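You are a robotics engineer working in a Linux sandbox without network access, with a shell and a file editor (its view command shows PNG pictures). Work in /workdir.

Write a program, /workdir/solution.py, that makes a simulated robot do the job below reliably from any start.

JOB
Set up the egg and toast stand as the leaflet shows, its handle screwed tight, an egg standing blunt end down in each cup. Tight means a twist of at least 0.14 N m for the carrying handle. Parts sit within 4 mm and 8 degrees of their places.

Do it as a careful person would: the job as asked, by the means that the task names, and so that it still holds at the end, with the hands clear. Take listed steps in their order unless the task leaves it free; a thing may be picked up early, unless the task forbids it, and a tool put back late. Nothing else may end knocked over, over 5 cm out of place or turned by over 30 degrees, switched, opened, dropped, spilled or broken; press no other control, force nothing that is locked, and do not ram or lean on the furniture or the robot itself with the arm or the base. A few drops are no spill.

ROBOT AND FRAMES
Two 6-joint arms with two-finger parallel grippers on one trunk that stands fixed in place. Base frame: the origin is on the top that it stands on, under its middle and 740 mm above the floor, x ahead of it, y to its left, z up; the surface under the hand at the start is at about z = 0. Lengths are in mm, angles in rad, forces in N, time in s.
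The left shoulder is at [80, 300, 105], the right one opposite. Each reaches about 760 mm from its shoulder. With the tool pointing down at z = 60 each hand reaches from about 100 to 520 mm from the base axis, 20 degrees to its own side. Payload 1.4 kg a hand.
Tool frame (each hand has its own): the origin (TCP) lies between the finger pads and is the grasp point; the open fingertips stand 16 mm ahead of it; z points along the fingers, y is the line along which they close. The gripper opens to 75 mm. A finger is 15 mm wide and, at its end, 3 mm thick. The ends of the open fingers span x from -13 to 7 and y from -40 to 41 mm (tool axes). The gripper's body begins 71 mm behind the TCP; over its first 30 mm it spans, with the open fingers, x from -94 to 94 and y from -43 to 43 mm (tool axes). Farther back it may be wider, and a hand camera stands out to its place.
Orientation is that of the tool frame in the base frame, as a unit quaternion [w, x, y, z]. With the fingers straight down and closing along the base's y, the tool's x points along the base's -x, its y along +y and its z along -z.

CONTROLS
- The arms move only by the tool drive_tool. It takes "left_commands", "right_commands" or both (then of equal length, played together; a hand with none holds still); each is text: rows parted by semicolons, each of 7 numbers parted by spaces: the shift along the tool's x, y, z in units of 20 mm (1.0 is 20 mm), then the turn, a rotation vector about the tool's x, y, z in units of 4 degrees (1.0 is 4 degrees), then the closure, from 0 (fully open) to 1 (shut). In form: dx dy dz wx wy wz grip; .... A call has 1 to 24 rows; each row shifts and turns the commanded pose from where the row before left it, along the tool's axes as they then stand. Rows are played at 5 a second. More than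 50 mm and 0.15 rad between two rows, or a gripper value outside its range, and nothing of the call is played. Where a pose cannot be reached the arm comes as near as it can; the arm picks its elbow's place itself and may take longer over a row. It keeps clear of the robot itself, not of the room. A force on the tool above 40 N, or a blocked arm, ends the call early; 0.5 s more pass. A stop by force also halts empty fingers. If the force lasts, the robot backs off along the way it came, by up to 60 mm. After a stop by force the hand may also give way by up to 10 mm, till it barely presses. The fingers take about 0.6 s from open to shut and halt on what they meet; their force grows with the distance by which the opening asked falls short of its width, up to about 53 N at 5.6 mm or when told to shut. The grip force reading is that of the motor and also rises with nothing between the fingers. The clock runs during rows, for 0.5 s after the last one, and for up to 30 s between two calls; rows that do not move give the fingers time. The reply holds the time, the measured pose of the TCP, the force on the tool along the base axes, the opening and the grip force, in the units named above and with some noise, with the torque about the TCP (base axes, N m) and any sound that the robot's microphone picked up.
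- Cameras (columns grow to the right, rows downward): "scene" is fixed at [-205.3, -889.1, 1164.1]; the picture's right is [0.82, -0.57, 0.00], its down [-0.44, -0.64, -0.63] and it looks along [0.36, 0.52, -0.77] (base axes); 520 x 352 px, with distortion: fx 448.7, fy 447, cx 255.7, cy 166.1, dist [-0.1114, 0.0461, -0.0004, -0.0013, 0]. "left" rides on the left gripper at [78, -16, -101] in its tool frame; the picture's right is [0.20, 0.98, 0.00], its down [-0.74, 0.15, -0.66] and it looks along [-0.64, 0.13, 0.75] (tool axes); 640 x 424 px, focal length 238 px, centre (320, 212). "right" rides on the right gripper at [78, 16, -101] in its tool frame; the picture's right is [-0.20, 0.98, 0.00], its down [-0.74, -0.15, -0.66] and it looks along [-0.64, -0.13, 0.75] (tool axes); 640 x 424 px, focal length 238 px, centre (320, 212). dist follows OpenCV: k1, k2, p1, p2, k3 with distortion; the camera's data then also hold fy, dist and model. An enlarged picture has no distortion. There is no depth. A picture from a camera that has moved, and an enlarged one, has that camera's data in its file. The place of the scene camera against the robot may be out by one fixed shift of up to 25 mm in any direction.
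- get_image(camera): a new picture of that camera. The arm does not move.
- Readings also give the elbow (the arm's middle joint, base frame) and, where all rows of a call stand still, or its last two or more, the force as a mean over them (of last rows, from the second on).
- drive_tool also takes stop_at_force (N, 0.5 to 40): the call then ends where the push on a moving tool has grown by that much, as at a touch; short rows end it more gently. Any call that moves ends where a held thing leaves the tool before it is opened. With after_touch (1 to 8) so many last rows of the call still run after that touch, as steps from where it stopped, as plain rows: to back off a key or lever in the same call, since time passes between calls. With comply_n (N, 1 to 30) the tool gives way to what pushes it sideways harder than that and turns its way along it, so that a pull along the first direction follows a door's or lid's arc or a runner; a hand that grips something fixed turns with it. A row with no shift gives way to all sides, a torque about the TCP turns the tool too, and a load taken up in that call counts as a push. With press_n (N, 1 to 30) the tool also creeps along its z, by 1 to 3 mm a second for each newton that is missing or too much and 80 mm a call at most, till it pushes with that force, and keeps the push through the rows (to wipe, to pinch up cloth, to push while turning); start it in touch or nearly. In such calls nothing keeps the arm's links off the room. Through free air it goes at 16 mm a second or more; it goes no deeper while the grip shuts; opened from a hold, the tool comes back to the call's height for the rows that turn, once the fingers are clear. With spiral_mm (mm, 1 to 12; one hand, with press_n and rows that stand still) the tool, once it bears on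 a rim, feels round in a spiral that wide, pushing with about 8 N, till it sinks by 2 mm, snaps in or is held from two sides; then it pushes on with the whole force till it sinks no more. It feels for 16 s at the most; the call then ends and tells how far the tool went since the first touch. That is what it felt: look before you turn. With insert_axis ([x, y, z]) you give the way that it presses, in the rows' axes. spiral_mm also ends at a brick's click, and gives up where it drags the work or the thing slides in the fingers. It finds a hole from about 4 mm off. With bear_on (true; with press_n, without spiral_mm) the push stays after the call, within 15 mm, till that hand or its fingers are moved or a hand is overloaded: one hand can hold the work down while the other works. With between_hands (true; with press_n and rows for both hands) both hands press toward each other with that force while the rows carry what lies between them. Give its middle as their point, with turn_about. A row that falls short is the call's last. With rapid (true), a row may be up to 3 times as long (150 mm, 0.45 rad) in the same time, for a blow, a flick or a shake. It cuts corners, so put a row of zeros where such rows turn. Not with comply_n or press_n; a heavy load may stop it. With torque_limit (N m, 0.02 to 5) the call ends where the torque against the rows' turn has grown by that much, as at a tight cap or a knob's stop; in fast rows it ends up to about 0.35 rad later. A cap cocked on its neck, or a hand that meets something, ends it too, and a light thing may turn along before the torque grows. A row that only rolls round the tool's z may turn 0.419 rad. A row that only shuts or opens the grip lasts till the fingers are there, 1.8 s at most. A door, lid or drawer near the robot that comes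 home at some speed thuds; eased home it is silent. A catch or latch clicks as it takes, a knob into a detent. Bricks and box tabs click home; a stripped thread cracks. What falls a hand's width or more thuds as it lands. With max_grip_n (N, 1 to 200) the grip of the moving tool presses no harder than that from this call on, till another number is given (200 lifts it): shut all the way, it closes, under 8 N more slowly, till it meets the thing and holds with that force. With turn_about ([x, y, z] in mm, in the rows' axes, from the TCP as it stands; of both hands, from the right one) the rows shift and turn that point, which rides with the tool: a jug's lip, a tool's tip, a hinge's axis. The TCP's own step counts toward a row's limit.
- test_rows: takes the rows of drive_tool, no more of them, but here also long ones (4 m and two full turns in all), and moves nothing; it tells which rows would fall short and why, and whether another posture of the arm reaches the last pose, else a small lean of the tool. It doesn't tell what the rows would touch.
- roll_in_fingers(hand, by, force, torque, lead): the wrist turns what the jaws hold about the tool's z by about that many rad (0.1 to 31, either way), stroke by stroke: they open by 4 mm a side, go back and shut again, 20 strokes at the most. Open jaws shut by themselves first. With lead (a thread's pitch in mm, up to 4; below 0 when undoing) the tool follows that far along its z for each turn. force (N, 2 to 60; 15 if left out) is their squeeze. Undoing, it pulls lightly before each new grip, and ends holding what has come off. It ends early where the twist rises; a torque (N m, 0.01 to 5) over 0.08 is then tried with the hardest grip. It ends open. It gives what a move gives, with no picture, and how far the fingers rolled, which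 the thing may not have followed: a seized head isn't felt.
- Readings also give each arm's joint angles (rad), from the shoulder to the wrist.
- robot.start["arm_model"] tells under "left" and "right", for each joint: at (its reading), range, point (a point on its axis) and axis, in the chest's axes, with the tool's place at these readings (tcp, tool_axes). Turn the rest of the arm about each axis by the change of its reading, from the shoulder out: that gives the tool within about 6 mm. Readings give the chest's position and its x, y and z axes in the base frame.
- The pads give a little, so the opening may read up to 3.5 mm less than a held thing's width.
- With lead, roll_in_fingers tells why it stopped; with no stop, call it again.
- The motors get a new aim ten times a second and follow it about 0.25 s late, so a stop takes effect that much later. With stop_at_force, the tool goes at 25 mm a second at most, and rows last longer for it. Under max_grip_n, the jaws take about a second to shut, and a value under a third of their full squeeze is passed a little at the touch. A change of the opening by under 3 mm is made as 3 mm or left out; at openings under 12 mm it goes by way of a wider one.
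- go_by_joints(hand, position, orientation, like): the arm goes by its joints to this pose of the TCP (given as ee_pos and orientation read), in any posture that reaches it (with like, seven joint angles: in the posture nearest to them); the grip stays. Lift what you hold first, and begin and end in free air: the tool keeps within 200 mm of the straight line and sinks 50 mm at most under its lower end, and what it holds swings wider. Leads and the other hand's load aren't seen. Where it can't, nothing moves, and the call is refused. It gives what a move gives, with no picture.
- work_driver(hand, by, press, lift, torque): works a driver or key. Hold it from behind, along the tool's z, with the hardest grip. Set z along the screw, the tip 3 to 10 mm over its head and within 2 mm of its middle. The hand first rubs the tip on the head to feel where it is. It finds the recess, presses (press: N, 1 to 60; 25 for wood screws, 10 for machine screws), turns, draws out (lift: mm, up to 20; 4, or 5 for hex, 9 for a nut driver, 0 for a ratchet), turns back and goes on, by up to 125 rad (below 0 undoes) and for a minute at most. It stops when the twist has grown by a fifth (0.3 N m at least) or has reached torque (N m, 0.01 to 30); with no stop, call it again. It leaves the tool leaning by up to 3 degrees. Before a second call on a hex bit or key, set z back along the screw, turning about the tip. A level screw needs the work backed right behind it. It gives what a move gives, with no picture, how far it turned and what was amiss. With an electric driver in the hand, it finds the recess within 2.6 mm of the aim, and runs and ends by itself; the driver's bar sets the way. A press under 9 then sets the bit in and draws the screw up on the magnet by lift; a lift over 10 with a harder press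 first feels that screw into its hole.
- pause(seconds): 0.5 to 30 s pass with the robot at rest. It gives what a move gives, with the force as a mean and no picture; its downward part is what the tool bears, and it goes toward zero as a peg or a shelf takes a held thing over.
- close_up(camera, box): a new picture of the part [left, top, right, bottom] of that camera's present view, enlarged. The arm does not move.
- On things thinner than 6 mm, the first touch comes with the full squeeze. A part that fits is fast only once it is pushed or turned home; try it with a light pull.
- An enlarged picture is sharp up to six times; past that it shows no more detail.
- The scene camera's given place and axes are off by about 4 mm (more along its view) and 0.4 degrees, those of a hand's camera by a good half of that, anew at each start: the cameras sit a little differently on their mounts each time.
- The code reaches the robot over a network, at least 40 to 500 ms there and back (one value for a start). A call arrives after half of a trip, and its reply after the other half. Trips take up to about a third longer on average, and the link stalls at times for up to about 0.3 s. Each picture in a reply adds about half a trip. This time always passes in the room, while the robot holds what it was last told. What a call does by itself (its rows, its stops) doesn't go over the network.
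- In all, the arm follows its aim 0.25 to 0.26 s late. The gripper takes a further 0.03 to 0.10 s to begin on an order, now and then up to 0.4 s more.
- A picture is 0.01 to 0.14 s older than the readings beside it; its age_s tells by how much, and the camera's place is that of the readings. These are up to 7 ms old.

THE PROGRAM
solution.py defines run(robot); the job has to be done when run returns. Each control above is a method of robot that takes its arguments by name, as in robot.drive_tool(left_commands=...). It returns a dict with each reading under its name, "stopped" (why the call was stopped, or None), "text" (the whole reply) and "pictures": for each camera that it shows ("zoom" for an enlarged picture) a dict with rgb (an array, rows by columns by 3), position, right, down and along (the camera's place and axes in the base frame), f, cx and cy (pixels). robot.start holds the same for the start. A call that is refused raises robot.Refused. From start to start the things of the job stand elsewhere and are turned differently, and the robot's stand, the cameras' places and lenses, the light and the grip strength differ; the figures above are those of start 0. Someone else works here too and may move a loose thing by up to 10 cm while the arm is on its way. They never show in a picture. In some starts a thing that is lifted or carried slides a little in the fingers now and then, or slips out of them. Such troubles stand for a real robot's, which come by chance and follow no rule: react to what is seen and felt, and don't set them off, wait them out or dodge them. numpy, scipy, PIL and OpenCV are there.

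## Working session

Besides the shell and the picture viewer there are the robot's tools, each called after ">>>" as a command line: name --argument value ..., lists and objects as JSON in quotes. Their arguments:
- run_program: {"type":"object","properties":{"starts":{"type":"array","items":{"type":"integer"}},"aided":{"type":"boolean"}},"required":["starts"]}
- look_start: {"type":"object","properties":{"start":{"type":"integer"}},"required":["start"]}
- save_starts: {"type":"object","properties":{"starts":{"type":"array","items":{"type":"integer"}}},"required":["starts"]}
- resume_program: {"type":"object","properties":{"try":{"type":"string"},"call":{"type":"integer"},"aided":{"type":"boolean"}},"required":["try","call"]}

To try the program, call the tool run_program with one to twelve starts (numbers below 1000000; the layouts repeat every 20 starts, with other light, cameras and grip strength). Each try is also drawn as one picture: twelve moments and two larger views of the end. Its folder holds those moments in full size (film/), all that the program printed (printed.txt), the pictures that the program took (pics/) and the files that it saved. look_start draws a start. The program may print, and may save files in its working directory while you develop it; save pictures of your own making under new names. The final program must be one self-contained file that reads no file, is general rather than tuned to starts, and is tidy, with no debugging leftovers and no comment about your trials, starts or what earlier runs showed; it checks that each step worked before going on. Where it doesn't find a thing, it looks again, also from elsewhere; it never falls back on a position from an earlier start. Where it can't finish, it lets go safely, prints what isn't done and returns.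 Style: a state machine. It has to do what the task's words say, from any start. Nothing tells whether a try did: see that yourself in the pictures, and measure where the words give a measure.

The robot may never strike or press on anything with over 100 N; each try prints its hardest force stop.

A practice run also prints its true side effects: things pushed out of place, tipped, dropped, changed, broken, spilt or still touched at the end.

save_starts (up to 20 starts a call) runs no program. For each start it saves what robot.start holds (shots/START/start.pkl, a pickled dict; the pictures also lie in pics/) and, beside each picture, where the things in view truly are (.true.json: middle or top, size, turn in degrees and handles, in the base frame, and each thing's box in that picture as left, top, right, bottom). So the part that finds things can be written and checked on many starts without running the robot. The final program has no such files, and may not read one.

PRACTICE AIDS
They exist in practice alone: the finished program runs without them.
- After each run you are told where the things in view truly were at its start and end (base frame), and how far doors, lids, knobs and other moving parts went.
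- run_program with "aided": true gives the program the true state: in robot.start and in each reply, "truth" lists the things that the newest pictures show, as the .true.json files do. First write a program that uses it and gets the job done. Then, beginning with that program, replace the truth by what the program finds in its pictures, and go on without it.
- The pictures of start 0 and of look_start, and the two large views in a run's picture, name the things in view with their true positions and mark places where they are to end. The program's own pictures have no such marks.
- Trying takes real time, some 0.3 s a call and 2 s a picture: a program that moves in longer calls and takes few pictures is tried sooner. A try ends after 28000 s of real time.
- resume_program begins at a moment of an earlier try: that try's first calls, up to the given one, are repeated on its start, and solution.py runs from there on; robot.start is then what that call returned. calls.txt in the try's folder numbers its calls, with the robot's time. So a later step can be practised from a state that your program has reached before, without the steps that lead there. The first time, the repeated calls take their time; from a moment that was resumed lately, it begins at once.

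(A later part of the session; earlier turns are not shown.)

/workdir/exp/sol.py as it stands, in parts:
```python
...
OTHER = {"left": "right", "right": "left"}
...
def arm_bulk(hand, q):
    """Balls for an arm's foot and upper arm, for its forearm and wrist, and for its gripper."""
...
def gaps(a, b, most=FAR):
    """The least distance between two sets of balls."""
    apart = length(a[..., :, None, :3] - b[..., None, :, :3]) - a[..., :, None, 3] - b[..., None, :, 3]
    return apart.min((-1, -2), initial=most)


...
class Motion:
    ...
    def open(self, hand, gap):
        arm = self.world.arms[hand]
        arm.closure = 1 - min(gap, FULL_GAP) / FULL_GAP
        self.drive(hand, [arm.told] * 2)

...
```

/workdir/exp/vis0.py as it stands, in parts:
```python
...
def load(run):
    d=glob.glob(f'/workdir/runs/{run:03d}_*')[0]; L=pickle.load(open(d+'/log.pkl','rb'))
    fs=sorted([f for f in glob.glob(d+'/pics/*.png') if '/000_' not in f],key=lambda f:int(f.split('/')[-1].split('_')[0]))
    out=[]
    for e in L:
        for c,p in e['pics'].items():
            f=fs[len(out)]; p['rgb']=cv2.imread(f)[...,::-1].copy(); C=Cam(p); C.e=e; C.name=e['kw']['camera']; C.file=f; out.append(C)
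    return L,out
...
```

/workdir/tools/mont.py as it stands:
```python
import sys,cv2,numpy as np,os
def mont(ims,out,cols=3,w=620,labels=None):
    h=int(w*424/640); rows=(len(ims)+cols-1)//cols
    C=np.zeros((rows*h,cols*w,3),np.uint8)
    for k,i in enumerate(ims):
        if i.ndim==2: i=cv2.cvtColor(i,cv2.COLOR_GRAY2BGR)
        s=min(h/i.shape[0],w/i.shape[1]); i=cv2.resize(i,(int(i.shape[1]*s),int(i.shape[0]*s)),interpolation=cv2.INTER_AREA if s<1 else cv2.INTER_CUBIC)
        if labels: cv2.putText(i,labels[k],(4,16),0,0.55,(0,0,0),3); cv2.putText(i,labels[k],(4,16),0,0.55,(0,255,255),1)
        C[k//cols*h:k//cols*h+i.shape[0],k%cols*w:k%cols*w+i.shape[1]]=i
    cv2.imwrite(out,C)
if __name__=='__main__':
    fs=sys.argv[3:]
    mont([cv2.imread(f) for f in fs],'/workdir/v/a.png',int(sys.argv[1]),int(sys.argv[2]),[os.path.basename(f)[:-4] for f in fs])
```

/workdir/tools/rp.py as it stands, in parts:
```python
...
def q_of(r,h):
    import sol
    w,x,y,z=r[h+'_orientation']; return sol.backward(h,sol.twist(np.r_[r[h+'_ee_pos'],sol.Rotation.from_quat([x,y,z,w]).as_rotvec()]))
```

```bash
cd /workdir && cat src/8_hands.py
```

```text
# ---------------------------------------------------------------- handling parts

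HOVER = 2.5
TIGHT = 0.27    # N m beyond what the running thread takes
THREAD_START = 4.0
TAKING_SLACK, LEAVING_SLACK = 16.0, 8.0
TOO_AWKWARD = 8.0
SHOVE = 42.0
NUDGES = [(0, 0, 0), (0, 0, 0), (0, 1, 0), (0, -1, 0), (1, 0, 0), (-1, 0, 0)]   # of the aim, after each miss


def opening(width, slack):
    return min(width + slack, FULL_GAP)


def headroom(kind, pose, tools):
    """How far the tool must rise for its fingers to be clear of a part."""
    return (placed(pose, kind.shape.bulk) @ [0, 0, 1, 1]).max() + 22 - tools[..., 2, 3] + 15 * (tilt_of(pose) > 0.3)


@dataclass(eq=False)
class Plan:
    """Which hand takes which part, with the tool at which pose in the part's frame, and to which seat."""
    cost: float
    hand: str
    part: Part
    grasp: np.ndarray
    width: float
    seat: Seat
    slack: float = TAKING_SLACK


def cheapest(plans):
    return min(plans, key=lambda plan: plan.cost, default=None)


class Hands:
    """Picks parts up and puts them into seats. A goal is a seat with the very turn that the held part is to get."""

    def __init__(self, world, motion, eyes):
        self.world, self.motion, self.eyes, self.calibration = world, motion, eyes, world.calibration

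    # ---- choosing a grasp

    def costs(self, hand, part, pose, grasps, gap):
        """How awkward it is to take or leave a part at a pose with each of some grasps; infinite if impossible."""
        tools = (pose @ grasps).reshape(-1, 4, 4)
        costs, rise = np.full(len(tools), np.inf), headroom(part.kind, pose, tools)
        path = [self.calibration.joints(hand, raised(tools, rise * share)) for share in (0, 0.25, 0.6, 1)]
        room = np.minimum(joint_room(path[0]), joint_room(path[2]))
        able = np.flatnonzero((room > 0) & (joint_room(path[3]) > -0.02) & (tools[:, 2, 2] < -0.4))
        if len(able):
            obstacles = Obstacles(self.world, hand, ignoring=[part], other_arm=[PARKED_HIGH])
            clear = np.min([obstacles.clearance(q[able], gap) for q in path], axis=0)
            reach = length(tools[able, :3, 3] - ARM_FOOT[hand])
            sight_lines = np.linspace(apply(pose, 14 * Z), apply(tools[able], CAMERA_PLACE[hand]), 16, axis=1)[:, 2:]
            awkward = (9 * np.exp(-room[able] / 0.035) + 5 * np.exp(-clear / 4.5) + np.exp(-clear / 15)
                       + (reach / 500) ** 2 + abs(path[0][able, 4:]) @ [0.6, 0.1] + 0.6 * obstacles.blocks(sight_lines))
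            costs[able] = np.where(clear > -3, awkward, np.inf)
            DEV["cost"] = room[able], clear, reach  # DEV
        return costs.reshape(grasps.shape[:-2])

    def reluctance(self, hand, part, grasps):
        """The extra cost of grasps for a hand that has fumbled the part, and for being like one that failed."""
        unlike = [(self.world.pose(part) @ grasps - failed) / [0.5, 0.5, 0.5, 20] for failed in self.world.failed_grasps]
        return 2 * (part.fumbled_by.count(hand) + sum(np.exp(-(d ** 2).sum((-1, -2))) for d in unlike))

    def plans(self, hand, parts, seat):
        """For each part the best ways of taking it that also suit a seat. One that hems in a fallen part is preferred."""
        kind, goal, fallen = seat.kind, self.world.pose(seat), any(part.is_fallen() for part in parts)
        for family in kind.grasps + kind.fallen_grasps * fallen:
            grasps = kind.symmetries() @ family.poses[:, None]
            leaving = self.costs(hand, parts[0], goal, grasps, opening(family.width, LEAVING_SLACK)).min(1)
            able = leaving < TOO_AWKWARD
            grasps, onward = grasps[able], (family.costs + 1.5 * leaving)[able, None]
            for part, slack in product(parts if able.any() else [], [TAKING_SLACK] + [LEAVING_SLACK] * fallen):
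                taking = self.costs(hand, part, self.world.pose(part), grasps, opening(family.width, slack))
                total = np.where(taking < TOO_AWKWARD, taking + onward + self.reluctance(hand, part, grasps), np.inf)
                cost = total.min() + (TAKING_SLACK - slack) / 5 - 3 * self.world.hems_in(part)
                if np.isfinite(cost):
                    yield Plan(cost, hand, part, grasps.reshape(-1, 4, 4)[total.argmin()], family.width, seat, slack)

    def shoves(self, hand, part):
        """Plans for pushing a fallen part, with the fingers shut, to where it has more room on the same surface."""
        world, pose = self.world, self.world.pose(part)
        bulk = placed(pose, part.kind.shape.bulk)
        tip = np.r_[apply(pose, part.kind.shape.middle)[:2], world.ground(bulk[:, :3]).max() + 3]
        tilts, rolls = grid((0.05, 0.3, 0.55), np.linspace(-1.6, 1.6, 9))
        tools = shift(tip) @ pointing(bearing(tip - ARM_FOOT[hand]), tilts, rolls) @ shift(-FINGERTIP * Z)
        for step in ring(SHOVE, 0, 16):
            way = shift(np.linspace(0, step, 5))
            room, levels = gaps(placed(way, bulk), world.bulk([part])), world.ground(apply(way, bulk[:, :3]))
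            if room.min() > min(room[0], 0) - 3 and np.isin(levels, levels[0]).all():
                nearing = shift(np.linspace(-2.5 * step, step, 50))[:, None] @ tools
                touch = (finger_distance(apply(inverse(nearing), bulk[:, :3]), 0) < bulk[:, 3] + 2).any(-1).argmax(0)
                starts = nearing[touch - 1, np.arange(len(tools))]
                costs = self.costs(hand, part, pose, inverse(pose) @ way[:, None] @ starts, 0).max(0)
                costs = np.where(touch > 0, costs + self.reluctance(hand, part, inverse(pose) @ starts), np.inf)
                remote = abs(length((tip + step - ARM_FOOT[hand])[:2]) - 320)
                if np.isfinite(costs.min()):
                    yield Plan(costs.min() - room[-1] / 4 + remote / 25, hand, part, inverse(pose) @ starts[costs.argmin()],
                               0, Seat(part.kind, "table", shift(step) @ pose), slack=1)

    def best_plan(self, parts, seat):
        return cheapest(plan for hand in SIDE for plan in self.plans(hand, parts, seat))

    def best_shove(self, parts):
        return cheapest(plan for hand, part in product(SIDE, parts) if part.is_fallen() for plan in self.shoves(hand, part))

    def aim(self, hand, seat):
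        """Of the turns in which the held part fits a seat, the one that suits the arm best: its cost and the goal."""
        part, turns = self.world.held(hand), seat.kind.symmetries()
        costs = self.costs(hand, part, self.world.pose(seat), turns @ inverse(part.pose), part.width)
        return costs.min(), replace(seat, pose=seat.pose @ turns[costs.argmin()])

    # ---- taking

    def looseness(self, part):
        """The covariance of a part's play where it stands or lies."""
        if part.is_fallen():
            return spread(0.7, 0.03, shift(part.kind.shape.middle))
        return spread(0.5, part.kind.lean, shift(max(self.world.sunk(part), 0) / 2 * Z))

    def spot(self, view, part, distance):
        """Sees whether a part is still about where it was, and where exactly."""
        doubt = self.calibration.doubt(view, part.frame, part.pose) + self.looseness(part)
        level = turn(-untwist(self.world.pose(part))[3:])
        doubts = [doubt + spread([d, d, 0.3], 0.005, level) for d in (0.4 * distance, distance)]
        return self.eyes.refit(part, [view], *doubts, support=0.46 if part.is_fallen() and not part.kind.tones else 0.55)

    def check_undisturbed(self, hand, part, distance):
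        """Looks whether a part, and the loose ones near it, are still where they were. A seated one stays with its seat."""
        view = self.eyes.look(hand)
        anchored = self.eyes.orient(view)
        near = [other for other in self.world.parts if other.frame == "table" and other is not part
                and length((other.pose - self.world.pose(part))[:2, 3]) < 160 and self.eyes.share(view, other) > 0.8]
        gone = [other for other in [part] + near if self.spot(view, other, distance) is False and not anchored.get(other.frame)]
        for other in gone:
            self.world.forget(other)
        if gone:
            raise Setback(f"the {gone[0].kind.name} is not where it was")

    def reach_for(self, plan):
        """Brings the fingers down to a part."""
        world, motion, hand, part = self.world, self.motion, plan.hand, plan.part
        rise = headroom(part.kind, world.pose(part), world.pose(part) @ plan.grasp)
        above = self.calibration.joints(hand, raised(world.pose(part) @ plan.grasp, rise))
        motion.travel(hand, lifted(hand, above, 12), gap=opening(plan.width, plan.slack))
        self.check_undisturbed(hand, part, 5)
        motion.slide(hand, raised(world.pose(part) @ plan.grasp, rise), world.pose(part) @ plan.grasp, stride=7)
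        if (world.frame(hand) - world.pose(part) @ plan.grasp)[2, 3] > 14:
            raise Setback(f"the fingers do not get down to the {part.kind.name}")
        self.check_undisturbed(hand, part, 3)
        motion.settle(hand, world.pose(part) @ plan.grasp, 2.0, free=not part.is_fallen())
        for depth in (3, 6, 9) if part.is_fallen() else ():
            motion.slide(hand, raised(world.pose(part) @ plan.grasp, -depth), stride=2, free=False)
            if (world.frame(hand) - world.pose(part) @ plan.grasp)[2, 3] < -0.5:
                break

    def shove(self, plan):
        """Pushes a part along the surface. As it may roll, it has to be looked for afterward."""
        world, hand, part = self.world, plan.hand, plan.part
        world.failed_grasps.append(world.pose(part) @ plan.grasp)
        self.reach_for(plan)
        start, end = world.frame(hand), world.pose(plan.seat) @ plan.grasp
        self.motion.slide(hand, end, shift(0.12 * (start - end)[:3, 3]) @ end, stride=3, free=False)
        part.frame, part.pose = plan.seat.frame, plan.seat.pose
        self.withdraw(hand, part)
        world.forget(part)

    def pick(self, plan):
        """Takes a part and lifts it. The grasp counts as failed till that is done."""
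        world, motion, hand, part = self.world, self.motion, plan.hand, plan.part
        world.failed_grasps.append(world.pose(part) @ plan.grasp)
        self.reach_for(plan)
        world.vacate(part)
        world.attach(part, hand)
        part.width = plan.width
        motion.close(hand, part.kind.squeeze)
        log("gripped", part.kind.name, world.arms[hand].gap, untwist(part.pose @ plan.grasp)[:3])  # DEV
        self.centre(part, plan.grasp)
        self.check_grip(hand)
        motion.rise(hand, 30, stride=6, free=False)
        dev_drop(self, hand, "lift")  # DEV
        self.check_grip(hand)
        world.failed_grasps.pop()

    def centre(self, part, grasp):
        """The closing fingers bring a part into their middle and square with their pads."""
        part.pose = twist(untwist(part.pose @ grasp) * [1, 0, 1, 0, 1, 0]) @ inverse(grasp)
        part.doubt = self.slipped(part, 1.0)

    def slipped(self, part, size):
        """The covariance of a held part's pose after some sliding in the fingers. A spoon's bowl stays flat on the pads."""
        wobble = 0.06 if part.kind.name == "egg" else 0.015
        sliding = spread([1.5, 0.6, 1.5], [wobble, 0.05, wobble], inverse(part.pose) @ shift(6 * Z))
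        freedom = np.r_[np.ones(5), 0.1 if part.is_held_by_bowl() else 1]
        return (part.doubt + size ** 2 * sliding) * np.outer(freedom, freedom)

    def check_grip(self, hand, part=None):
        part = part or self.world.held(hand)
        if abs(self.world.arms[hand].gap - part.width) > 2.2 + 0.06 * part.width:
            raise Setback(f"the {part.kind.name} is not in the fingers as it should be")

    # ---- seating

    def gauge(self, hand, goal, slip=1.0):
        """Measures the held part against its goal, with each camera that sees it. Tells if one of them saw the seat."""
        part, world, eyes = self.world.held(hand), self.world, self.eyes
        mouth = apply(world.pose(goal), box((-45, 45), (-45, 45), [goal.entry]))
        around = np.vstack([mouth, apply(world.pose(part), part.kind.shape.corners)])
        cameras = [hand] + [camera for camera in (OTHER[hand], "scene") if eyes.would_show(camera, part)]
        seen = eyes.look_at(cameras, goal.frame, around)
        if False in seen.values() and not any(seen.values()):
            raise Setback(f"the {goal.frame} is not where it was")
        views = [view for view in seen if seen[view] or view.camera == hand]
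        if eyes.refit(part, views, *(self.slipped(part, size) for size in (slip, 3.0))) is False:
            if not eyes.refit(part, views, self.slipped(part, 7.0), self.slipped(part, 7.0)):
                raise Setback(f"the {part.kind.name} does not show in the fingers")
        return any(seen.values())

    def tool_for(self, hand, goal, height):
        """The tool's pose that holds the part this high over its goal."""
        return raised(self.world.pose(goal) @ inverse(self.world.held(hand).pose), height)

    def offset(self, hand, goal):
        """The held part's twist from its goal."""
        return untwist(inverse(self.world.pose(goal)) @ self.world.pose(self.world.held(hand)))

    def miss(self, hand, goal):
        """How far the held part's feet are beside their holes."""
        x = self.offset(hand, goal)
        return math.hypot(x[0], abs(x[1]) + (30 * abs(x[5]) if goal.kind.name == "hoop" else 0))

    def carry(self, hand, seat):
        """Brings the held part over a seat, and gives its goal there."""
        part = self.world.held(hand)
        self.eyes.refit(part, [self.eyes.look(hand)], part.doubt, self.slipped(part, 4.0), support=0.7)
        for _ in range(3):
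            cost, goal = self.aim(hand, seat)
            if not np.isfinite(cost):
                break
            tool = self.tool_for(hand, goal, seat.entry + 16)
            self.motion.travel(hand, self.calibration.joints(hand, tool))
            dev_drop(self, hand, "carry")  # DEV
            self.check_grip(hand)
            self.gauge(hand, goal)
            change = untwist(inverse(tool) @ self.tool_for(hand, goal, seat.entry + 16))
            if length(change[:3]) < 6 and length(change[3:]) < 0.12:
                return goal
        raise Setback(f"the {seat.kind.name} cannot be seated as it is held")

    def watch(self, hand, goal):
        """Has the other hand look on, unless it does already."""
        other = OTHER[hand]
        if self.motion.is_parked(other) and self.motion.visit(other, self.eyes.vantages(other, self.world.held(hand))):
            log("watch", self.world.arms[other].q)  # DEV
            self.gauge(hand, goal)

    def line_up(self, hand, goal, height):
        """Comes down to a height over the goal till the joints, which move in little jerks, stop near enough."""
        misses = []
        while len(misses) < 5 and min(misses[-1:], default=FAR) > 0.6 + 0.1 * len(misses):
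            if self.offset(hand, goal)[2] < height + 3:
                self.motion.slide(hand, self.tool_for(hand, goal, height + 5), stride=4)
            self.motion.slide(hand, self.tool_for(hand, goal, height), stride=2.5)
            log("  lined", self.offset(hand, goal)[:3], 1000 * self.offset(hand, goal)[3:])  # DEV
            misses.append(self.miss(hand, goal))
            if len(misses) >= 3 and min(misses) > 2.5:
                raise Setback(f"something is in the way of the {goal.kind.name}")

    def insert(self, hand, goal):
        """Lowers the held part into the mouth of its seat, anew where it meets the rim."""
        sure, misses = not goal.kind.is_flat() or self.world.held(hand).is_held_by_bowl(), 0
        for attempt in range(8):
            aim = replace(goal, pose=goal.pose @ shift(NUDGES[misses % len(NUDGES)]))
            if not sure:
                self.watch(hand, goal)
            self.line_up(hand, aim, goal.entry + HOVER)
            sure = self.gauge(hand, goal, slip=0.3) and attempt < 2
            log("hover", self.offset(hand, goal)[:3], 1000 * self.offset(hand, goal)[3:])  # DEV
            if self.miss(hand, aim) > 1.1 + 0.1 * attempt:
                continue
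            self.motion.slide(hand, self.tool_for(hand, aim, goal.entry - 7), stride=2, free=False)
            log("tap", self.offset(hand, goal)[:3], 1000 * self.offset(hand, goal)[3:], self.world.arms[hand].force)  # DEV
            if self.offset(hand, goal)[2] < goal.entry - 3:
                return
            self.motion.slide(hand, self.tool_for(hand, goal, goal.entry + HOVER + 6), stride=4, free=False)
            sure, misses = False, misses + 1
        raise Setback(f"the {goal.kind.name} does not go in")

    def push_home(self, hand, goal):
        """Slides the held part down its seat, and sees that it has come to the height at which it should rest."""
        rest = THREAD_START if goal.kind.name == "handle" else 0.0
        for attempt in range(3):
            self.motion.slide(hand, self.tool_for(hand, goal, rest - 1.5 - 2 * attempt), stride=3, free=False)
            log("home", self.offset(hand, goal)[:3], 1000 * self.offset(hand, goal)[3:], self.world.arms[hand].force)  # DEV
            if not rest + 1.5 < self.offset(hand, goal)[2] < rest + 8 or self.miss(hand, goal) > 3.5:
                break
        self.motion.ease(hand)
        for look in (self.gauge, self.watch):
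            look(hand, goal)
            log("rests", self.offset(hand, goal)[:3], 1000 * self.offset(hand, goal)[3:])  # DEV
            if self.offset(hand, goal)[2] < (rest + goal.entry) / 2 and self.miss(hand, goal) < 7:
                return
        raise Setback(f"the {goal.kind.name} does not go home")

    def set_down(self, hand, goal):
        """Lowers the held part onto the table."""
        self.motion.slide(hand, self.tool_for(hand, goal, goal.entry + 4), stride=4)
        self.motion.slide(hand, self.tool_for(hand, goal, -3), stride=2, free=False)
        self.motion.ease(hand)

    def lay_aside(self, hand):
        """Puts the held part down in a free place, however it is held."""
        world, motion, part = self.world, self.motion, self.world.held(hand)
        spot = world.free_spots(hand, [part])[0]
        tool = shift(spot) @ pointing(bearing(spot - ARM_FOOT[hand]), 0.2)
        under = (placed(tool @ part.pose, part.kind.shape.bulk) @ [0, 0, 1, -1]).min()
        tool = raised(tool, max(spot[2] - under, FINGERTIP + 3))
        motion.travel(hand, self.calibration.joints(hand, raised(tool, 30)))
        motion.slide(hand, tool, stride=3, free=False)
        self.release(hand, "table")
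        motion.rise(hand, 60)
        world.forget(part)

    def release(self, hand, frame):
        """Lets the held part go."""
        part = self.world.held(hand)
        self.world.attach(part, frame)
        self.motion.open(hand, opening(part.width, LEAVING_SLACK))

    def withdraw(self, hand, part):
        self.motion.rise(hand, headroom(part.kind, self.world.pose(part), self.world.frame(hand)), stride=7)

    def examine(self, part, cameras):
        """Measures a part that was put down. Tells whether it is there, or None if no camera shows its place."""
        around = apply(self.world.pose(part), np.vstack([box((-50, 50), (-50, 50), [10]), part.kind.shape.corners]))
        seen = self.eyes.look_at([camera for camera in cameras if self.eyes.would_show(camera, part)], part.frame, around)
        return self.measure(part, [view for view in seen if seen[view] is not False])

    def measure(self, part, views):
        return self.eyes.refit(part, views, self.looseness(part) + spread([0.3, 0.3, 1.5], 0.01),
                               4 * self.looseness(part) + spread(3, 0.03))

    # ---- screwing

    def stroke(self, hand, part):
        """The grasps of the handle's knob in the longest clockwise stroke that a hand can make."""
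        upright = self.world.frame("base") @ shift(part.pose[2, 3] * Z)
        ahead = bearing(upright[:3, 3] - ARM_FOOT[hand]) - yaw_of(upright)
        strokes = turn(Z, ahead + np.arange(1.82, -1.83, -0.14)) @ part.kind.grasps[0].poses[1:, None]
        able = joint_room(self.calibration.joints(hand, upright @ strokes)) > 0.05
        best = np.argmax(able.sum(1) - np.arange(len(able)))
        return strokes[best, able[best]]

    def wind_back(self, hand, part, stroke):
        """Takes the open fingers round the knob to the start of a stroke."""
        tools = self.world.frame("base") @ shift(part.pose[2, 3] * Z) @ stroke
        nearest = length(untwist(inverse(self.world.frame(hand)) @ tools)[:, 3:]).argmin()
        self.motion.open(hand, opening(part.width, TAKING_SLACK))
        self.motion.follow(hand, self.calibration.joints(hand, tools[nearest::-1]))

    def wind_on(self, hand, part, stroke, twists):
        """Turns the handle through a stroke, noting the twists that it takes. Tells whether it has become tight."""
        arm, height = self.world.arms[hand], part.pose[2, 3]
        tools = self.world.frame("base") @ shift(height * Z) @ stroke
        self.motion.settle(hand, tools[0], 2.0)
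        self.motion.close(hand, part.kind.squeeze)
        self.check_grip(hand, part)
        path, stiff = self.calibration.joints(hand, raised(tools[1:], -2.5)), 0
        while len(path) and stiff < 2:
            rows = 1 if stiff else 2 if height < 0.9 else 4 if height < 1.8 else 13
            self.motion.follow(hand, path[:rows], free=False)
            path = path[rows:]
            running = np.median(twists) if len(twists) > 3 else 0.12
            stiff = stiff + 1 if arm.torque[2] - running > TIGHT else 0
            twists.append(arm.torque[2])
        log("stroke", height, np.array(twists[-9:]))  # DEV
        self.motion.ease(hand)
        return stiff == 2
```

```bash
cd /workdir && cat src/9_job.py
```

```text
# ---------------------------------------------------------------- searching

LOOSE = {"handle": "rack", "egg": "tray", "cup": "tray", "salt pot": "tray"}
TRAY_AREAS = {"rack": (120, 500, -150, 330), "tray": (120, 500, -750, -300)}


class Search:
    """Looks for landmarks and parts, and from elsewhere if they do not show."""

    def __init__(self, world, motion, eyes, hands):
        self.world, self.motion, self.eyes, self.hands = world, motion, eyes, hands

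    def view_from(self, hand, target, distance, side=Z, roll=None, around=None):
        self.motion.park(OTHER[hand])
        self.motion.visit(hand, self.eyes.viewpoints(hand, target, distance, side, roll, count=4))
        return self.view(hand, around)

    def view(self, camera, around=None):
        view = self.eyes.look(camera, around)
        self.eyes.orient(view)
        return view

    def trays(self):
        world, eyes = self.world, self.eyes
        for yaw in (None, 0.0, -0.7, 0.6):
            if yaw is not None:
                self.motion.travel("left", np.r_[min(yaw, 0.0), PARKED[1:]])
                self.motion.travel("right", np.r_[yaw, PARKED[1:]])
            view = eyes.first["scene"] if yaw is None else eyes.look("scene")
            for name in sorted(TRAY_AREAS.keys() - world.landmarks):
                eyes.find_landmark(view, name, TRAY_AREAS[name], np.arange(-24, 25, 3) * DEG)
            if world.landmarks >= TRAY_AREAS.keys():
                return
        raise Setback("the trays are not to be seen")

    def base(self):
        """Finds the base and which way it faces, and gives the views that were taken for it."""
        world, eyes = self.world, self.eyes
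        between = (world.frame("rack")[:3, 3] + world.frame("tray")[:3, 3]) / 2
        faced, views = False, []
        for roll, aside in ((1.3, 0), (0, 0), (-1.3, 0), (0.6, -70), (-0.6, 70), (1.3, -120)):
            target = world.frame("base")[:3, 3] if "base" in world.landmarks else between + aside * X
            view = self.view_from("right", target, 300, Z, roll)
            if "base" in world.landmarks or eyes.find_landmark(view, "base", square(between, 180), np.arange(0, 360, 3) * DEG):
                faced = faced or eyes.face_base(view)
                views.append(view)
            if faced and len(views) >= 3:
                return views
        world.landmarks.discard("base")
        raise Setback("the base is not to be seen")

    def follow_landmarks(self):
        """Sees whether the base and the trays are where they were, and follows one that was moved."""
        view = self.eyes.look("scene")
        for name, seen in self.eyes.orient(view).items():
            if seen is False:
                self.eyes.follow_landmark(view, name)
        for hand in SIDE:
            if self.world.held(hand):
                view = self.eyes.look(hand)
                if self.eyes.sight(view, "base") is False:
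                    self.eyes.follow_landmark(view, "base")

    def harvest(self, view):
        """Forgets the loose parts that a view shows to be gone, and notes the missing ones that stand in it."""
        world = self.world
        for part in [part for part in world.parts if part.frame == "table" and part.kind.name in LOOSE and world.surveyed]:
            if self.eyes.share(view, part) > 0.85 and self.hands.spot(view, part, 5) is False:
                world.forget(part)
        for name, home in LOOSE.items():
            kind = KINDS[name]
            if world.missing(kind):
                fits = self.eyes.find_standing(view, kind, square(world.frame(home)[:3, 3], 380))
                world.parts += [Part(kind, "table", fit.pose) for fit in fits[:world.missing(kind)]]

    def standing_parts(self, kinds, places):
        """Looks over the trays for the parts that stand loose, and then from above some places."""
        world = self.world
        for home in sorted({LOOSE[kind.name] for kind in kinds}):
            self.harvest(self.view("scene", apply(world.frame(home), box((-300, 190), (-200, 200), (0, 100)))))
        for place in places:
            if any(world.missing(kind) for kind in kinds):
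                self.harvest(self.view_from("left" if place[1] > 0 else "right", place, 300))

    def lost_part(self, kind, place):
        """Looks from several sides for a part that stands in a seat, stands loose or has fallen near a place."""
        world, hand = self.world, "left" if place[1] > 0 else "right"
        across, around = unit(np.cross(Z, place - ARM_FOOT[hand])), place + box((-150, 150), (-150, 150), (0, 70))
        views = [self.view_from(hand, place, 270, Z + 0.35 * side * across) for side in (1, -1)]
        self.motion.park(hand)
        views.append(self.view("scene", around))
        for seat in world.free_seats(kind):
            part = Part(kind, seat.frame, seat.pose)
            if seat.frame != "table" and world.missing(kind) and self.eyes.refit(
                    part, views, self.hands.looseness(part) + spread([1, 1, 3], 0.01), support=0.68):
                world.add(kind, world.pose(part))
        while world.missing(kind) and (fit := self.eyes.find_fallen(views, kind, square(place, 150))):
            log("FALLEN", kind.name, apply(fit.pose, kind.shape.middle), tilt_of(fit.pose) / DEG, bearing(fit.pose[:3, 2]) / DEG, fit.supports, fit=(fit, views))  # DEV
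            part, middle = Part(kind, "table", fit.pose), apply(fit.pose, kind.shape.middle)
            if fit.support < 0.7 and not self.hands.spot(self.view_from(hand, middle, 190), part, 3):
                break
            world.add(kind, fit.pose)
        for view in views:
            self.harvest(view)

    def places(self, kind):
        """Where to look for a part, the likeliest places first."""
        world = self.world
        first = world.last_seen.get(kind.name, world.frame(LOOSE.get(kind.name, "rack"))[:3, 3] - 60 * X)
        others = [world.frame(name)[:3, 3] * [1, 1, 0] + step for name, steps in (
            ("tray", [(50, 0, 0), (-110, 0, 0), (-280, -50, 0), (-60, -170, 0)]),
            ("base", [(40, 0, 0), (-150, 90, 0)]), ("rack", [(40, 0, 0), (-140, 0, 0)])) for step in steps]
        return [first] + sorted((place for place in others if length(place - first) > 60), key=lambda p: length(p - first))


# ---------------------------------------------------------------- the job

MOST_TRIES, MOST_SEARCHES, MOST_SETBACKS, MOST_BUMPS, MOST_INSPECTIONS = 12, 16, 40, 4, 3
EASY = 6.5      # a plan that costs less is not worth a way by a second seat


class Job:
    """The state machine. Each state is a method that returns the next one."""

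    def __init__(self, robot):
        self.robot, self.world = robot, World(robot.start)
        self.motion, self.eyes = Motion(robot, self.world), Eyes(robot, self.world)
        self.hands = Hands(self.world, self.motion, self.eyes)
        self.search = Search(self.world, self.motion, self.eyes, self.hands)
        self.wanted = self.plan = None      # the seat to be filled next, and the move that is under way for it
        self.twists, self.tight, self.searches = [], False, dict.fromkeys(KINDS, 0)
        self.setbacks = self.placings = self.inspections = 0

    def run(self):
        state = self.wake
        state = dev_begin(self) or state  # DEV
        while state:
            log("==", state.__name__)  # DEV
            dev_state(self, state)  # DEV
            try:
                state = state()
            except (Setback, self.robot.Refused) as setback:
                print(f"Setback: {setback}")
                log("SETBACK", setback)  # DEV
                self.setbacks += 1
                hopeful = self.setbacks < MOST_SETBACKS and self.motion.bumps < MOST_BUMPS
                endings = {self.give_up: self.finish, self.finish: self.report}
                state = endings.get(state, self.recover if hopeful else self.give_up)

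    # ---- planning and judging

    def open_seats(self):
        return [seat for seat in self.world.seats
                if not seat.done and not seat.put_off and seat.tries < MOST_TRIES and self.world.can_take(seat)]

    def lost_kinds(self):
        return [kind for name, kind in KINDS.items() if self.world.missing(kind) and self.searches[name] < MOST_SEARCHES]

    def stages(self, kind, parts):
        """Seats in which a part can be left to be grasped anew, each with an extra cost."""
        for seat in self.world.free_seats(kind):
            if seat.frame == "rack" and kind.name == "spoon":
                yield from ((3, replace(seat, pose=seat.pose @ turn(Z, yaw))) for yaw in np.arange(4) * math.pi / 4)
            else:
                yield 0 if seat.frame == "base" else 3, seat
        for hand in SIDE:
            for spot in self.world.free_spots(hand, parts):
                if kind.name in ("handle", "salt pot", "cup"):
                    yield 3, Seat(kind, "table", shift(spot))
                if kind.name != "egg" or parts[0].is_fallen():
                    for yaw in bearing(spot - ARM_FOOT[hand]) - QUARTER + np.array([-1.2, 0, 1.2]):
                        yield 15, Seat(kind, "table", standing(*spot, yaw) @ resting(kind.shape, X, kind.falls[0]))

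    def cheapest_way(self, seat, parts, stages, stops, bound=np.inf):
        """The cost and the first move of the best way to a seat with at most so many stops on stages."""
        direct = self.hands.best_plan(parts, seat)
        best = (direct.cost, direct) if direct and direct.cost < bound else (bound, None)
        for extra, stage in stages if stops else []:
            if extra + EASY < best[0] and (first := self.hands.best_plan(parts, stage)):
                later = [item for item in stages if item[1] is not stage and tilt_of(item[1].pose) < 0.3]
                staged, spent = Part(seat.kind, stage.frame, stage.pose), extra + first.cost
                cost, onward = self.cheapest_way(seat, [staged], later, stops - 1, best[0] - spent)
                best = (spent + cost, first) if onward else best
        return best

    def next_move(self, seat, parts):
        """The best plan that brings one of some parts to a seat, or else to where it can be grasped anew; or None."""
        stages = [item for item in self.stages(seat.kind, parts) if item[1] is not seat]
        return next(filter(None, (self.cheapest_way(seat, parts, stages, stops)[1] for stops in (1, 2, 3))), None)

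    def sits_right(self, seat):
        """Whether a seat's part is upright, turned rightly, and down in the seat, which then holds it in its middle."""
        error = inverse(seat.pose) @ seat.part.pose
        turned = abs(wrap(yaw_of(error), math.pi)) if seat.kind.is_flat() else 0.0
        log("SEATED", seat.kind.name, True, error[:3, 3], tilt_of(error) / DEG, turned / DEG)  # DEV
        if seat.kind.name == "handle":
            return self.tight and error[2, 3] < 1.5 and tilt_of(error) < 4 * DEG
        return length(error[:2, 3]) < 6 and error[2, 3] < 4 and max(tilt_of(error), turned) < 7 * DEG

    # ---- states

    def wake(self):
        for hand in SIDE:
            self.motion.relax(hand)
        return self.survey

    def survey(self):
        """Finds the trays, the base and the parts. Seeing the base from several sides also calibrates both arms."""
        world, search = self.world, self.search
        search.trays()
        for seat in world.holders:
            seat.part = Part(seat.kind, seat.frame, seat.pose)
        world.parts = [seat.part for seat in world.holders]
        for view in search.base()[::-1]:
            search.harvest(view)
        for roll in (-1.2, 0.3):
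            search.harvest(search.view_from("left", world.frame("base")[:3, 3], 280, Z + 0.7 * Y, roll))
        self.motion.park("left")
        for kind in (KINDS[name] for name in LOOSE):
            if world.missing(kind):
                search.standing_parts([kind], search.places(kind)[:5])
        world.holders += [Seat(egg.kind, "table", egg.pose, 4, part=egg) for egg in world.parts if egg.kind.name == "egg"]
        world.surveyed = True
        return self.choose

    def choose(self):
        """Picks the next seat, inner and far ones first, and plans a move toward filling it."""
        world, seats = self.world, self.open_seats()
        if not seats:
            return self.inspect
        if self.lost_kinds():
            return self.look_for_part
        seat = self.wanted = min((seat for seat in seats if seat.kind is seats[0].kind), key=lambda seat: (
            abs(seat.pose[0, 3]), -length(world.pose(seat)[:3, 3] - ARM_FOOT["right"])))
        seat.tries += 1
        if seat.kind.name == "handle" and seat.part:
            return self.screw
        if seat.part and self.sits_right(seat):
            seat.done = True
            return self.choose
        parts = [part for part in world.parts if part.kind is seat.kind
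                 and not any(other.done and other.part is part for other in world.seats)]
        astray = [part for part in parts if part.is_fallen() or world.ground(world.pose(part)[:3, 3]) == BASE_TOP]
        self.plan = self.next_move(seat, [seat.part] if seat.part else astray[:1] or parts) if parts else None
        if not self.plan and astray and len(parts) > 1 and not seat.part:
            self.plan = self.next_move(seat, [part for part in parts if part is not astray[0]])
        if not self.plan:
            self.plan = self.hands.best_shove(parts)
            log("NO OPTIONS", seat.kind.name, self.plan and (self.plan.hand, round(self.plan.cost, 1), (self.plan.seat.pose - world.pose(self.plan.part))[:2, 3].round().tolist()))  # DEV
            return self.shove if self.plan else self.put_off
        log("PLAN", seat.kind.name, self.plan.hand, self.plan.width, round(180 - tilt_of(self.plan.grasp) / DEG), self.plan.grasp[:3, 3], "to", self.plan.seat.frame, self.plan.seat.pose[:2, 3], round(tilt_of(self.plan.seat.pose) / DEG), self.plan.seat is not seat, self.plan.cost)  # DEV
        return self.fetch

    def shove(self):
        self.motion.park(OTHER[self.plan.hand])
        self.hands.shove(self.plan)
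        return self.choose

    def put_off(self):
        """Leaves a seat till another part has been moved, which may make room for the fingers."""
        self.wanted.put_off = True
        self.wanted.tries -= 1
        return self.choose

    def look_for_part(self):
        kind = self.lost_kinds()[0]
        self.searches[kind.name] += 1
        for place in self.search.places(kind):
            self.search.lost_part(kind, place)
            if not self.world.missing(kind):
                return self.choose
        print(f"One {kind.name} is nowhere to be seen.")
        self.searches[kind.name] += MOST_SEARCHES // 2
        return self.choose

    def fetch(self):
        self.motion.park(OTHER[self.plan.hand])
        self.placings = 0
        self.hands.pick(self.plan)
        for seat in self.world.seats:
            seat.put_off = False
        return self.place

    def place(self):
        hand, part, seat, hands = self.plan.hand, self.plan.part, self.plan.seat, self.hands
        self.placings += 1
        goal = hands.carry(hand, seat)
        if seat.frame == "table":
            hands.set_down(hand, goal)
        else:
            hands.insert(hand, goal)
            hands.push_home(hand, goal)
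        hands.release(hand, seat.frame)
        self.world.occupy(part)
        if seat is self.world.seats[0]:
            return self.screw
        hands.withdraw(hand, part)
        return self.check

    def screw(self):
        """Turns the handle down its stud, stroke by stroke, till it is seen to be down and felt to be tight."""
        hands, part = self.hands, self.wanted.part
        part.width = part.kind.grasps[0].width
        hand = max(SIDE, key=lambda hand: len(hands.stroke(hand, part)))
        stroke = hands.stroke(hand, part)
        if len(stroke) < 5:
            raise Setback("the handle is too far off to be turned")
        self.plan = Plan(0, hand, part, stroke[len(stroke) // 2], part.width, self.wanted)
        at_knob = [h for h in SIDE if length((self.world.frame(h) - self.world.pose(part) @ self.plan.grasp)[:3, 3]) < 15]
        if hand not in at_knob:
            for other in at_knob:
                hands.withdraw(other, part)
            self.motion.park(OTHER[hand])
            hands.reach_for(self.plan)
        for _ in range(300 // len(stroke)):
            hands.wind_back(hand, part, stroke)
            if not hands.examine(part, [hand]):
                self.world.forget(part)
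                raise Setback("the handle is not on its stud")
            self.tight = hands.wind_on(hand, part, stroke, self.twists)
            if self.tight:
                self.motion.open(hand, opening(part.width, TAKING_SLACK))
                hands.withdraw(hand, part)
                return self.check
        raise Setback("the handle does not get tight")

    def check(self):
        """Sees whether the part that was let go stands as it should."""
        part, seat = self.plan.part, self.plan.seat
        if self.hands.examine(part, [*SIDE, "scene"]) is False:
            self.world.forget(part)
            raise Setback(f"the {part.kind.name} is not where it was let go")
        seat.done = seat is self.wanted and seat.part is part and self.sits_right(seat)
        return self.choose

    def recover(self):
        """Gets the hands clear, and finds out what they still hold and what has been moved."""
        world, motion = self.world, self.motion
        if not world.surveyed:
            return self.survey
        working = self.plan.hand if self.plan else "right"
        if self.plan:
            self.plan.part.fumbled_by += (working,)
        for hand in (OTHER[working], working):
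            arm, part = world.arms[hand], world.held(hand)
            if part:
                motion.close(hand, part.kind.squeeze, rows=12)
                part.width = arm.gap
                if arm.gap < 2.2:
                    log("LOST", part.kind.name, world.pose(part)[:3, 3])  # DEV
                    world.forget(part)
            elif arm.closure == 1:
                motion.open(hand, opening(arm.gap, LEAVING_SLACK))
            if hand == working and world.frame(hand)[2, 3] < BASE_TOP + TALLEST + 20:
                motion.rise(hand, 35, stride=5, free=False)
            motion.clear_away(hand)
        motion.clear_away(OTHER[working])
        self.search.follow_landmarks()
        if world.held(working):
            return self.place if self.placings % 2 or not self.placings else self.divert
        return self.choose

    def divert(self):
        """Finds another seat for a held part that would not go into the one that it was meant for."""
        plan = self.plan
        rated = [(extra + self.hands.aim(plan.hand, stage)[0], stage)
                 for extra, stage in self.stages(plan.part.kind, [plan.part]) if stage is not plan.seat]
        cost, plan.seat = min(rated, key=lambda item: item[0], default=(np.inf, plan.seat))
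        if np.isfinite(cost) and self.placings < 4:
            return self.place
        self.hands.lay_aside(plan.hand)
        return self.choose

    def inspect(self):
        """Looks at the stand from several sides, and goes back to whatever does not sit right."""
        world = self.world
        self.inspections += 1
        middle = apply(world.frame("base"), 35 * Z)
        around = apply(world.frame("base"), box((-135, 135), (-90, 90), (0, 100)))
        views = [self.search.view_from(hand, middle, 270, side, around=around)
                 for hand, side in (("left", Z + Y), ("right", Z - 0.7 * X), ("right", Z - 0.9 * Y))]
        self.motion.park("right")
        views.append(self.search.view("scene", around))
        for seat in [seat for seat in world.seats if seat.done]:
            if self.hands.measure(seat.part, views) is False:
                world.forget(seat.part)
            seat.done = seat.done and self.sits_right(seat)
        log("FINAL", "".join("x" if seat.done else "-" for seat in world.seats))  # DEV
        return self.choose if self.open_seats() and self.inspections < MOST_INSPECTIONS else self.finish

    def give_up(self):
        for hand in SIDE:
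            if self.world.held(hand):
                self.hands.lay_aside(hand)
        return self.finish

    def finish(self):
        for hand in (*SIDE, *SIDE):
            self.motion.clear_away(hand)
        return self.report

    def report(self):
        undone = [seat.kind.name for seat in self.world.seats if not seat.done]
        print("Not done: " + ", ".join(undone) + "." if undone else "The stand is set up.")


def run(robot):
    Job(robot).run()
```

```bash
cd /workdir && grep -n "def arm_bulk" -B22 -A22 src/2_shapes.py | cut -c1-170
```

```text
173-FINGER = [np.array([[x, y, z] for z, back, thick in part for x in (8, back) for y in (0, thick)], float)
174-          for part in ([(FINGERTIP, -4, 3.5), (0, -18, 7), (-20, -37, 11.5)],
175-                       [(-20, -37, 11.5), (-40, -63, 18)],
176-                       [(-40, -63, 18), (-54, -96, 24), (-80, -96, 24)])]
177-PALM = box((-96, 8), (-44, 44), (-64, -112))
178-CAMERA_PLACE = {hand: np.array([87, -16 * side, -113]) for hand, side in SIDE.items()}
179-GRIPPER_BODY = {hand: [PALM, lathe((-90, 31), (-200, 31), count=8) - 44 * X, box((-15, 80), (-18, 18), (-112, -131)),
180-                       apply(shift(place) @ turn(Y, -0.7), box((-13, 13), (-14, 14), (-13, 13)))]
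181-                for hand, place in CAMERA_PLACE.items()}
182-POLE = balls([[0, 0, z] for z in range(20, 500, 60)], 45)
183-
184-
185-def finger_pieces(gap):
186-    return [(piece + Y * gap / 2) * [1, side, 1] for piece in FINGER for side in (1, -1)]
187-
188-
189-def placed(T, bulk):
190-    """Moves balls by one pose or by a stack of poses."""
191-    centres = apply(T, bulk[:, :3])
192-    return np.concatenate([centres, np.broadcast_to(bulk[:, 3:], centres.shape[:-1] + (1,))], -1)
193-
194-
195:def arm_bulk(hand, q):
196-    """Balls for an arm's foot and upper arm, for its forearm and wrist, and for its gripper."""
197-    shoulder, elbow, _, swing, tool = arm_frames(hand, q)
198-    foot = np.broadcast_to(shift(ARM_FOOT[hand]), tool.shape)
199-    gripper = balls([[-44, 0, -125], [-20, 0, -80], [-80, 0, -80], [-25, 0, -35], [0, 0, -5], CAMERA_PLACE[hand]],
200-                    [45, 62, 62, 52, 42, 22])
201-    return (np.concatenate([placed(foot, balls([[0, 0, -70], [0, 0, 0]], 55)),
202-                            placed(shoulder, balls(np.linspace(60 * Z, UPPER_ARM * Z, 4), 48))], -2),
203-            np.concatenate([placed(elbow, balls(np.linspace([-50, 0, 50], FOREARM, 4), 44)),
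204-                            placed(swing, balls([[0, 0, 0], [-60, 0, 0]], 45))], -2),
205-            placed(tool, gripper))
206-
207-
```

```bash
cd /workdir && ls runs | tail -12 && grep -n -i "out of reach\|robot's body" runs/029_start201/log.txt | head -5 | cut -c1-400; grep -l -i "robot's body\|out of reach" runs/02*/log.txt; cat exp/devtail.py | head -80
```

```text
028_start2
028_start3
028_start5
028_start7
029_start200
029_start201
029_start202
029_start203
029_start205
029_start206
029_start207
029_start218
1015:875 1683s   ! drive_tool ["right hand out of reach, approached as far as the arm can: row 11 (row 11: the arm would meet the robot's body; short by 4.0 mm and 0.0 rad)"]
1016:876 1684s SETBACK the right arm was stopped: out of reach
1027:882 1696s   ! drive_tool ["right hand out of reach, approached as far as the arm can: row 3 (row 3: the arm would meet the robot's body; short by 7.0 mm and 0.0 rad)"]
1028:883 1697s SETBACK the right arm was stopped: out of reach
1042:889 1710s   ! drive_tool ["right hand out of reach, approached as far as the arm can: row 4 (row 4: the arm would meet the robot's body; short by 3.0 mm and 0.0 rad)"]
runs/020_start22/log.txt
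runs/020_start26/log.txt
runs/023_start8/log.txt
runs/026_start108/log.txt
runs/028_start0/log.txt
runs/028_start18/log.txt
runs/029_start201/log.txt


_run = run
def run(robot):
    t = time.time(); c = time.process_time(); rec = Recorder(robot)
    if 'RESUME' in globals():
        import sys; sys.path.insert(0, '/workdir/tools')
        import rp
        old = rp.Replay(RESUME[0]); rec.start = old.start; DEV['calls'] = old.calls[:RESUME[1]]
        DEV['pics'] = sum(len(r['pictures']) for _, _, r in DEV['calls'] if not isinstance(r, str))
        DEV['snaps'] = {k: v for k, v in pickle.load(open(old.d + '/snaps.pkl', 'rb')).items() if k <= RESUME[1]}; DEV['snap'] = DEV['snaps'][RESUME[1]]
        pickle.dump(old.P[:DEV['pics']], open('before.pkl', 'wb'))
    try:
        _run(rec)
    except BaseException:
        log(traceback.format_exc()); print(traceback.format_exc()[-200:])
    finally:
        log('real %.0f s, cpu %.0f s' % (time.time() - t, time.process_time() - c))
        open('log.txt', 'w').write('\n'.join(DEV['lines']) + '\n')
        pickle.dump((Recorder.slim(rec.start), DEV['calls']), open('calls.pkl', 'wb'))
        pickle.dump(DEV['fits'], open('fits.pkl', 'wb')); pickle.dump(DEV['snaps'], open('snaps.pkl', 'wb'))
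```

```bash
cd /workdir && cat tools/rp.py | head -90; cat tools/mono.py
```

```text
# replay helpers
import sys,glob,json,pickle,time,os,cv2,numpy as np
sys.path[:0]=['/workdir/exp','/workdir/tools']
from mont import mont
def rdir(spec):
    a=str(spec).split(':'); return sorted(glob.glob(f'/workdir/runs/{int(a[0]):03d}_start'+(a[1] if a[1:] else '*')))[0]
def pics(d): return (pickle.load(open(d+'/before.pkl','rb')) if os.path.exists(d+'/before.pkl') else [])+sorted([f for f in glob.glob(d+'/pics/*.png') if '/000_' not in f],key=lambda f:int(f.split('/')[-1].split('_')[0]))
def pfile(d,n,P=None): return os.path.dirname(pics(d)[0])+f'/000_{n}.png' if isinstance(n,str) else (P or pics(d))[n]
def rgb(f): return cv2.imread(f)[...,::-1].copy()
class End(BaseException): pass
class Replay:
    class Refused(Exception): pass
    def __init__(s,spec,upto=10**9):
        s.d=rdir(spec); s.start,s.calls=pickle.load(open(s.d+'/calls.pkl','rb')); s.P=pics(s.d); s.i=s.k=0; s.upto=min(upto,len(s.calls))
        for c,p in s.start['pictures'].items(): p['rgb']=rgb(pfile(s.d,c))
    def __getattr__(s,name):
        if name.startswith('__'): raise AttributeError(name)
        def call(**kw):
            if s.i>=s.upto: raise End()
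            n,k,r=s.calls[s.i]; s.i+=1
            if n!=name: print('diverged at',s.i,n,name); raise End()
            if isinstance(r,str): raise s.Refused(r)
            r=dict(r,pictures={c:dict(p) for c,p in r['pictures'].items()})
            for p in r['pictures'].values(): p['rgb']=rgb(s.P[s.k]); s.k+=1
            return r
        return call
def snap_job(spec,call):
    import sol
    r=Replay(spec); job=sol.Job(r); S=pickle.load(open(r.d+'/snaps.pkl','rb')); call=max(k for k in S if k<=call)
    st=sol.dev_restore(job,S[call]); r.i=call; r.k=sum(len(x['pictures']) for _,_,x in r.calls[:call] if not isinstance(x,str))
    return job,st
def view_at(job,call):
    """steps the arms to a picture call and develops it"""
    r=job.robot
    while r.i<call:
        n,k,rep=r.calls[r.i]
        try: rep=getattr(r,n)()
        except r.Refused: continue
        if not rep['pictures']: job.motion.take_in(rep)
    return job.eyes.develop(k['camera'],list(rep['pictures'].values())[0])
def q_of(r,h):
    import sol
    w,x,y,z=r[h+'_orientation']; return sol.backward(h,sol.twist(np.r_[r[h+'_ee_pos'],sol.Rotation.from_quat([x,y,z,w]).as_rotvec()]))
# hoop insertions by number of useful views at the last hover
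import sys,glob,re,collections
C=collections.Counter()
for d in sorted(glob.glob('/workdir/runs/%s_*'%sys.argv[1])):
    cur=None; out=[]
    for l in open(d+'/log.txt'):
        p=l.split()
        if len(p)<4: continue
        if p[2]=='PLAN':
            cur=dict(c=p[0],k=p[3],g=p[4][0]+p[5][:2]+'/'+p[6],n=None,t=0,w=0,s=0); out.append(cur)
        elif cur and p[2]=='refit' and p[4] in('left','right'):
            b=re.findall(r'\[(.*?)\]',l); last=[int(x) for x in b[3].split(',')]
        elif cur and p[2]=='hover': cur['n']=last
        elif cur and p[2]=='tap': cur['t']+=1
        elif cur and p[2]=='watch': cur['w']=1
        elif cur and p[2]=='SETBACK': cur['s']+=1
    o=[]
    for c in out:
        if c['k']=='hoop' and c['n']:
            m=sum(x>=15 for x in c['n']); C[m,c['w']]+=1
            if m<2 or not c['w']: o.append('%s %s %s T%d%s'%(c['c'],c['g'],c['n'],c['t'],'!'*c['s']))
    if o: print(d[14:],' | '.join(o)[:200])
print(C)
```

```bash
cd /workdir && cat > /tmp/stops.py <<'EOF'
import sys,glob,pickle,numpy as np
sys.path[:0]=['/workdir/tools','/workdir/exp']
import sol,rp
np.set_printoptions(precision=2,suppress=True,linewidth=200)
for d in ['020_start22','020_start26','023_start8','026_start108','028_start0','028_start18','029_start201']:
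    st,calls=pickle.load(open('/workdir/runs/%s/calls.pkl'%d,'rb'))
    last=None
    for i,(n,k,r) in enumerate(calls):
        if isinstance(r,str): continue
        ks=[x for x in r if 'out of reach' in x]
        if ks:
            h='left' if 'left' in ks[0] else 'right'
            q=rp.q_of(r,h); u,f,g=sol.arm_bulk(h,q); qo=rp.q_of(r,sol.OTHER[h]); ob=np.vstack(sol.arm_bulk(sol.OTHER[h],qo))
            if last is not None and abs(q-last).max()<0.1: continue
            last=q
            print(d,i,h,q,'self',np.array([sol.gaps(u,g[j:j+1],99) for j in range(6)]),'pole',round(sol.gaps(sol.POLE,np.vstack([f,g]),99)),'other',round(sol.gaps(ob,np.vstack([f,g]),99)),str(r[ks[0]])[:60])
EOF
python3 /tmp/stops.py | cut -c1-260
```

```text
020_start22 269 left [-1.23  0.73  0.75  1.11  0.03  0.11] self [99. 99. 99. 99. 99. 99.] pole 71 other -8 row 20 (row 20: the arm would meet the other arm; short by 7
020_start26 271 left [-1.16  0.81  0.64  1.17 -0.22 -0.45] self [99. 99. 99. 99. 99. 99.] pole 88 other 5 row 23 (row 23: the arm would meet the other arm; short by 8
023_start8 134 right [-0.02 -0.47  2.35  1.51  0.49  1.34] self [52.37  6.25 45.62  4.89 -4.71 60.62] pole 99 other 99 row 6 (row 6: the arm would meet the robot's body; short by 
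026_start108 311 right [ 1.86 -0.23  2.58  1.32  0.84 -0.77] self [31.05 13.61 15.29 30.98 59.39 47.16] pole 27 other 53 row 15 (row 15: the arm would meet the robot's body; short b
028_start0 510 right [ 1.39 -0.62  2.68  0.28  0.11  0.05] self [99.   94.67 99.   99.   99.   42.53] pole 25 other 99 row 3 (row 3: the arm would meet the robot's body; short by 
028_start0 524 right [ 1.16 -0.7   2.73  0.24 -0.22  0.1 ] self [98.08 87.46 99.   99.   99.   38.89] pole 49 other 99 row 2 (row 2: the arm would meet the robot's body; short by 
028_start0 531 right [ 1.37 -0.44  2.61  0.33  0.09  0.05] self [99.   99.   99.   99.   99.   46.88] pole 23 other 99 row 7 (row 7: the arm would meet the robot's body; short by 
028_start0 538 right [ 0.96 -0.34  2.63  0.26 -0.57  0.04] self [99.   99.   99.   99.   99.   43.42] pole 50 other 99 row 7 (row 7: the arm would meet the robot's body; short by 
028_start0 545 right [ 1.17 -0.69  2.73  0.23 -0.21  0.11] self [98.28 88.01 99.   99.   99.   40.28] pole 48 other 99 row 2 (row 2: the arm would meet the robot's body; short by 
028_start0 552 right [ 1.39 -0.44  2.61  0.32  0.11  0.07] self [99.   99.   99.   99.   99.   47.87] pole 21 other 99 row 7 (row 7: the arm would meet the robot's body; short by 
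028_start18 875 left [-1.34  0.08  2.17  0.6  -0.65 -1.29] self [99. 99. 99. 99. 99. 99.] pole -3 other 99 row 6 (row 6: the arm would meet the robot's body; short by 
029_start201 874 right [ 0.6  -0.96  2.71  0.79  0.68  0.66] self [42.3  18.47 67.01 56.89 74.81 13.13] pole 99 other 99 row 11 (row 11: the arm would meet the robot's body; short b
029_start201 881 right [ 0.54 -0.91  2.71  0.77  0.56  0.58] self [43.39 19.01 68.72 57.56 71.12  7.92] pole 99 other 99 row 3 (row 3: the arm would meet the robot's body; short by 
029_start201 916 right [ 0.38 -0.83  2.72  0.71  0.39  0.5 ] self [48.09 24.43 74.4  63.36 69.8   8.13] pole 99 other 99 row 6 (row 6: the arm would meet the robot's body; short by 
029_start201 944 right [ 0.47 -0.87  2.71  0.74  0.49  0.56] self [46.94 22.83 72.41 61.27 71.84 10.3 ] pole 99 other 99 row 4 (row 4: the arm would meet the robot's body; short by 
```

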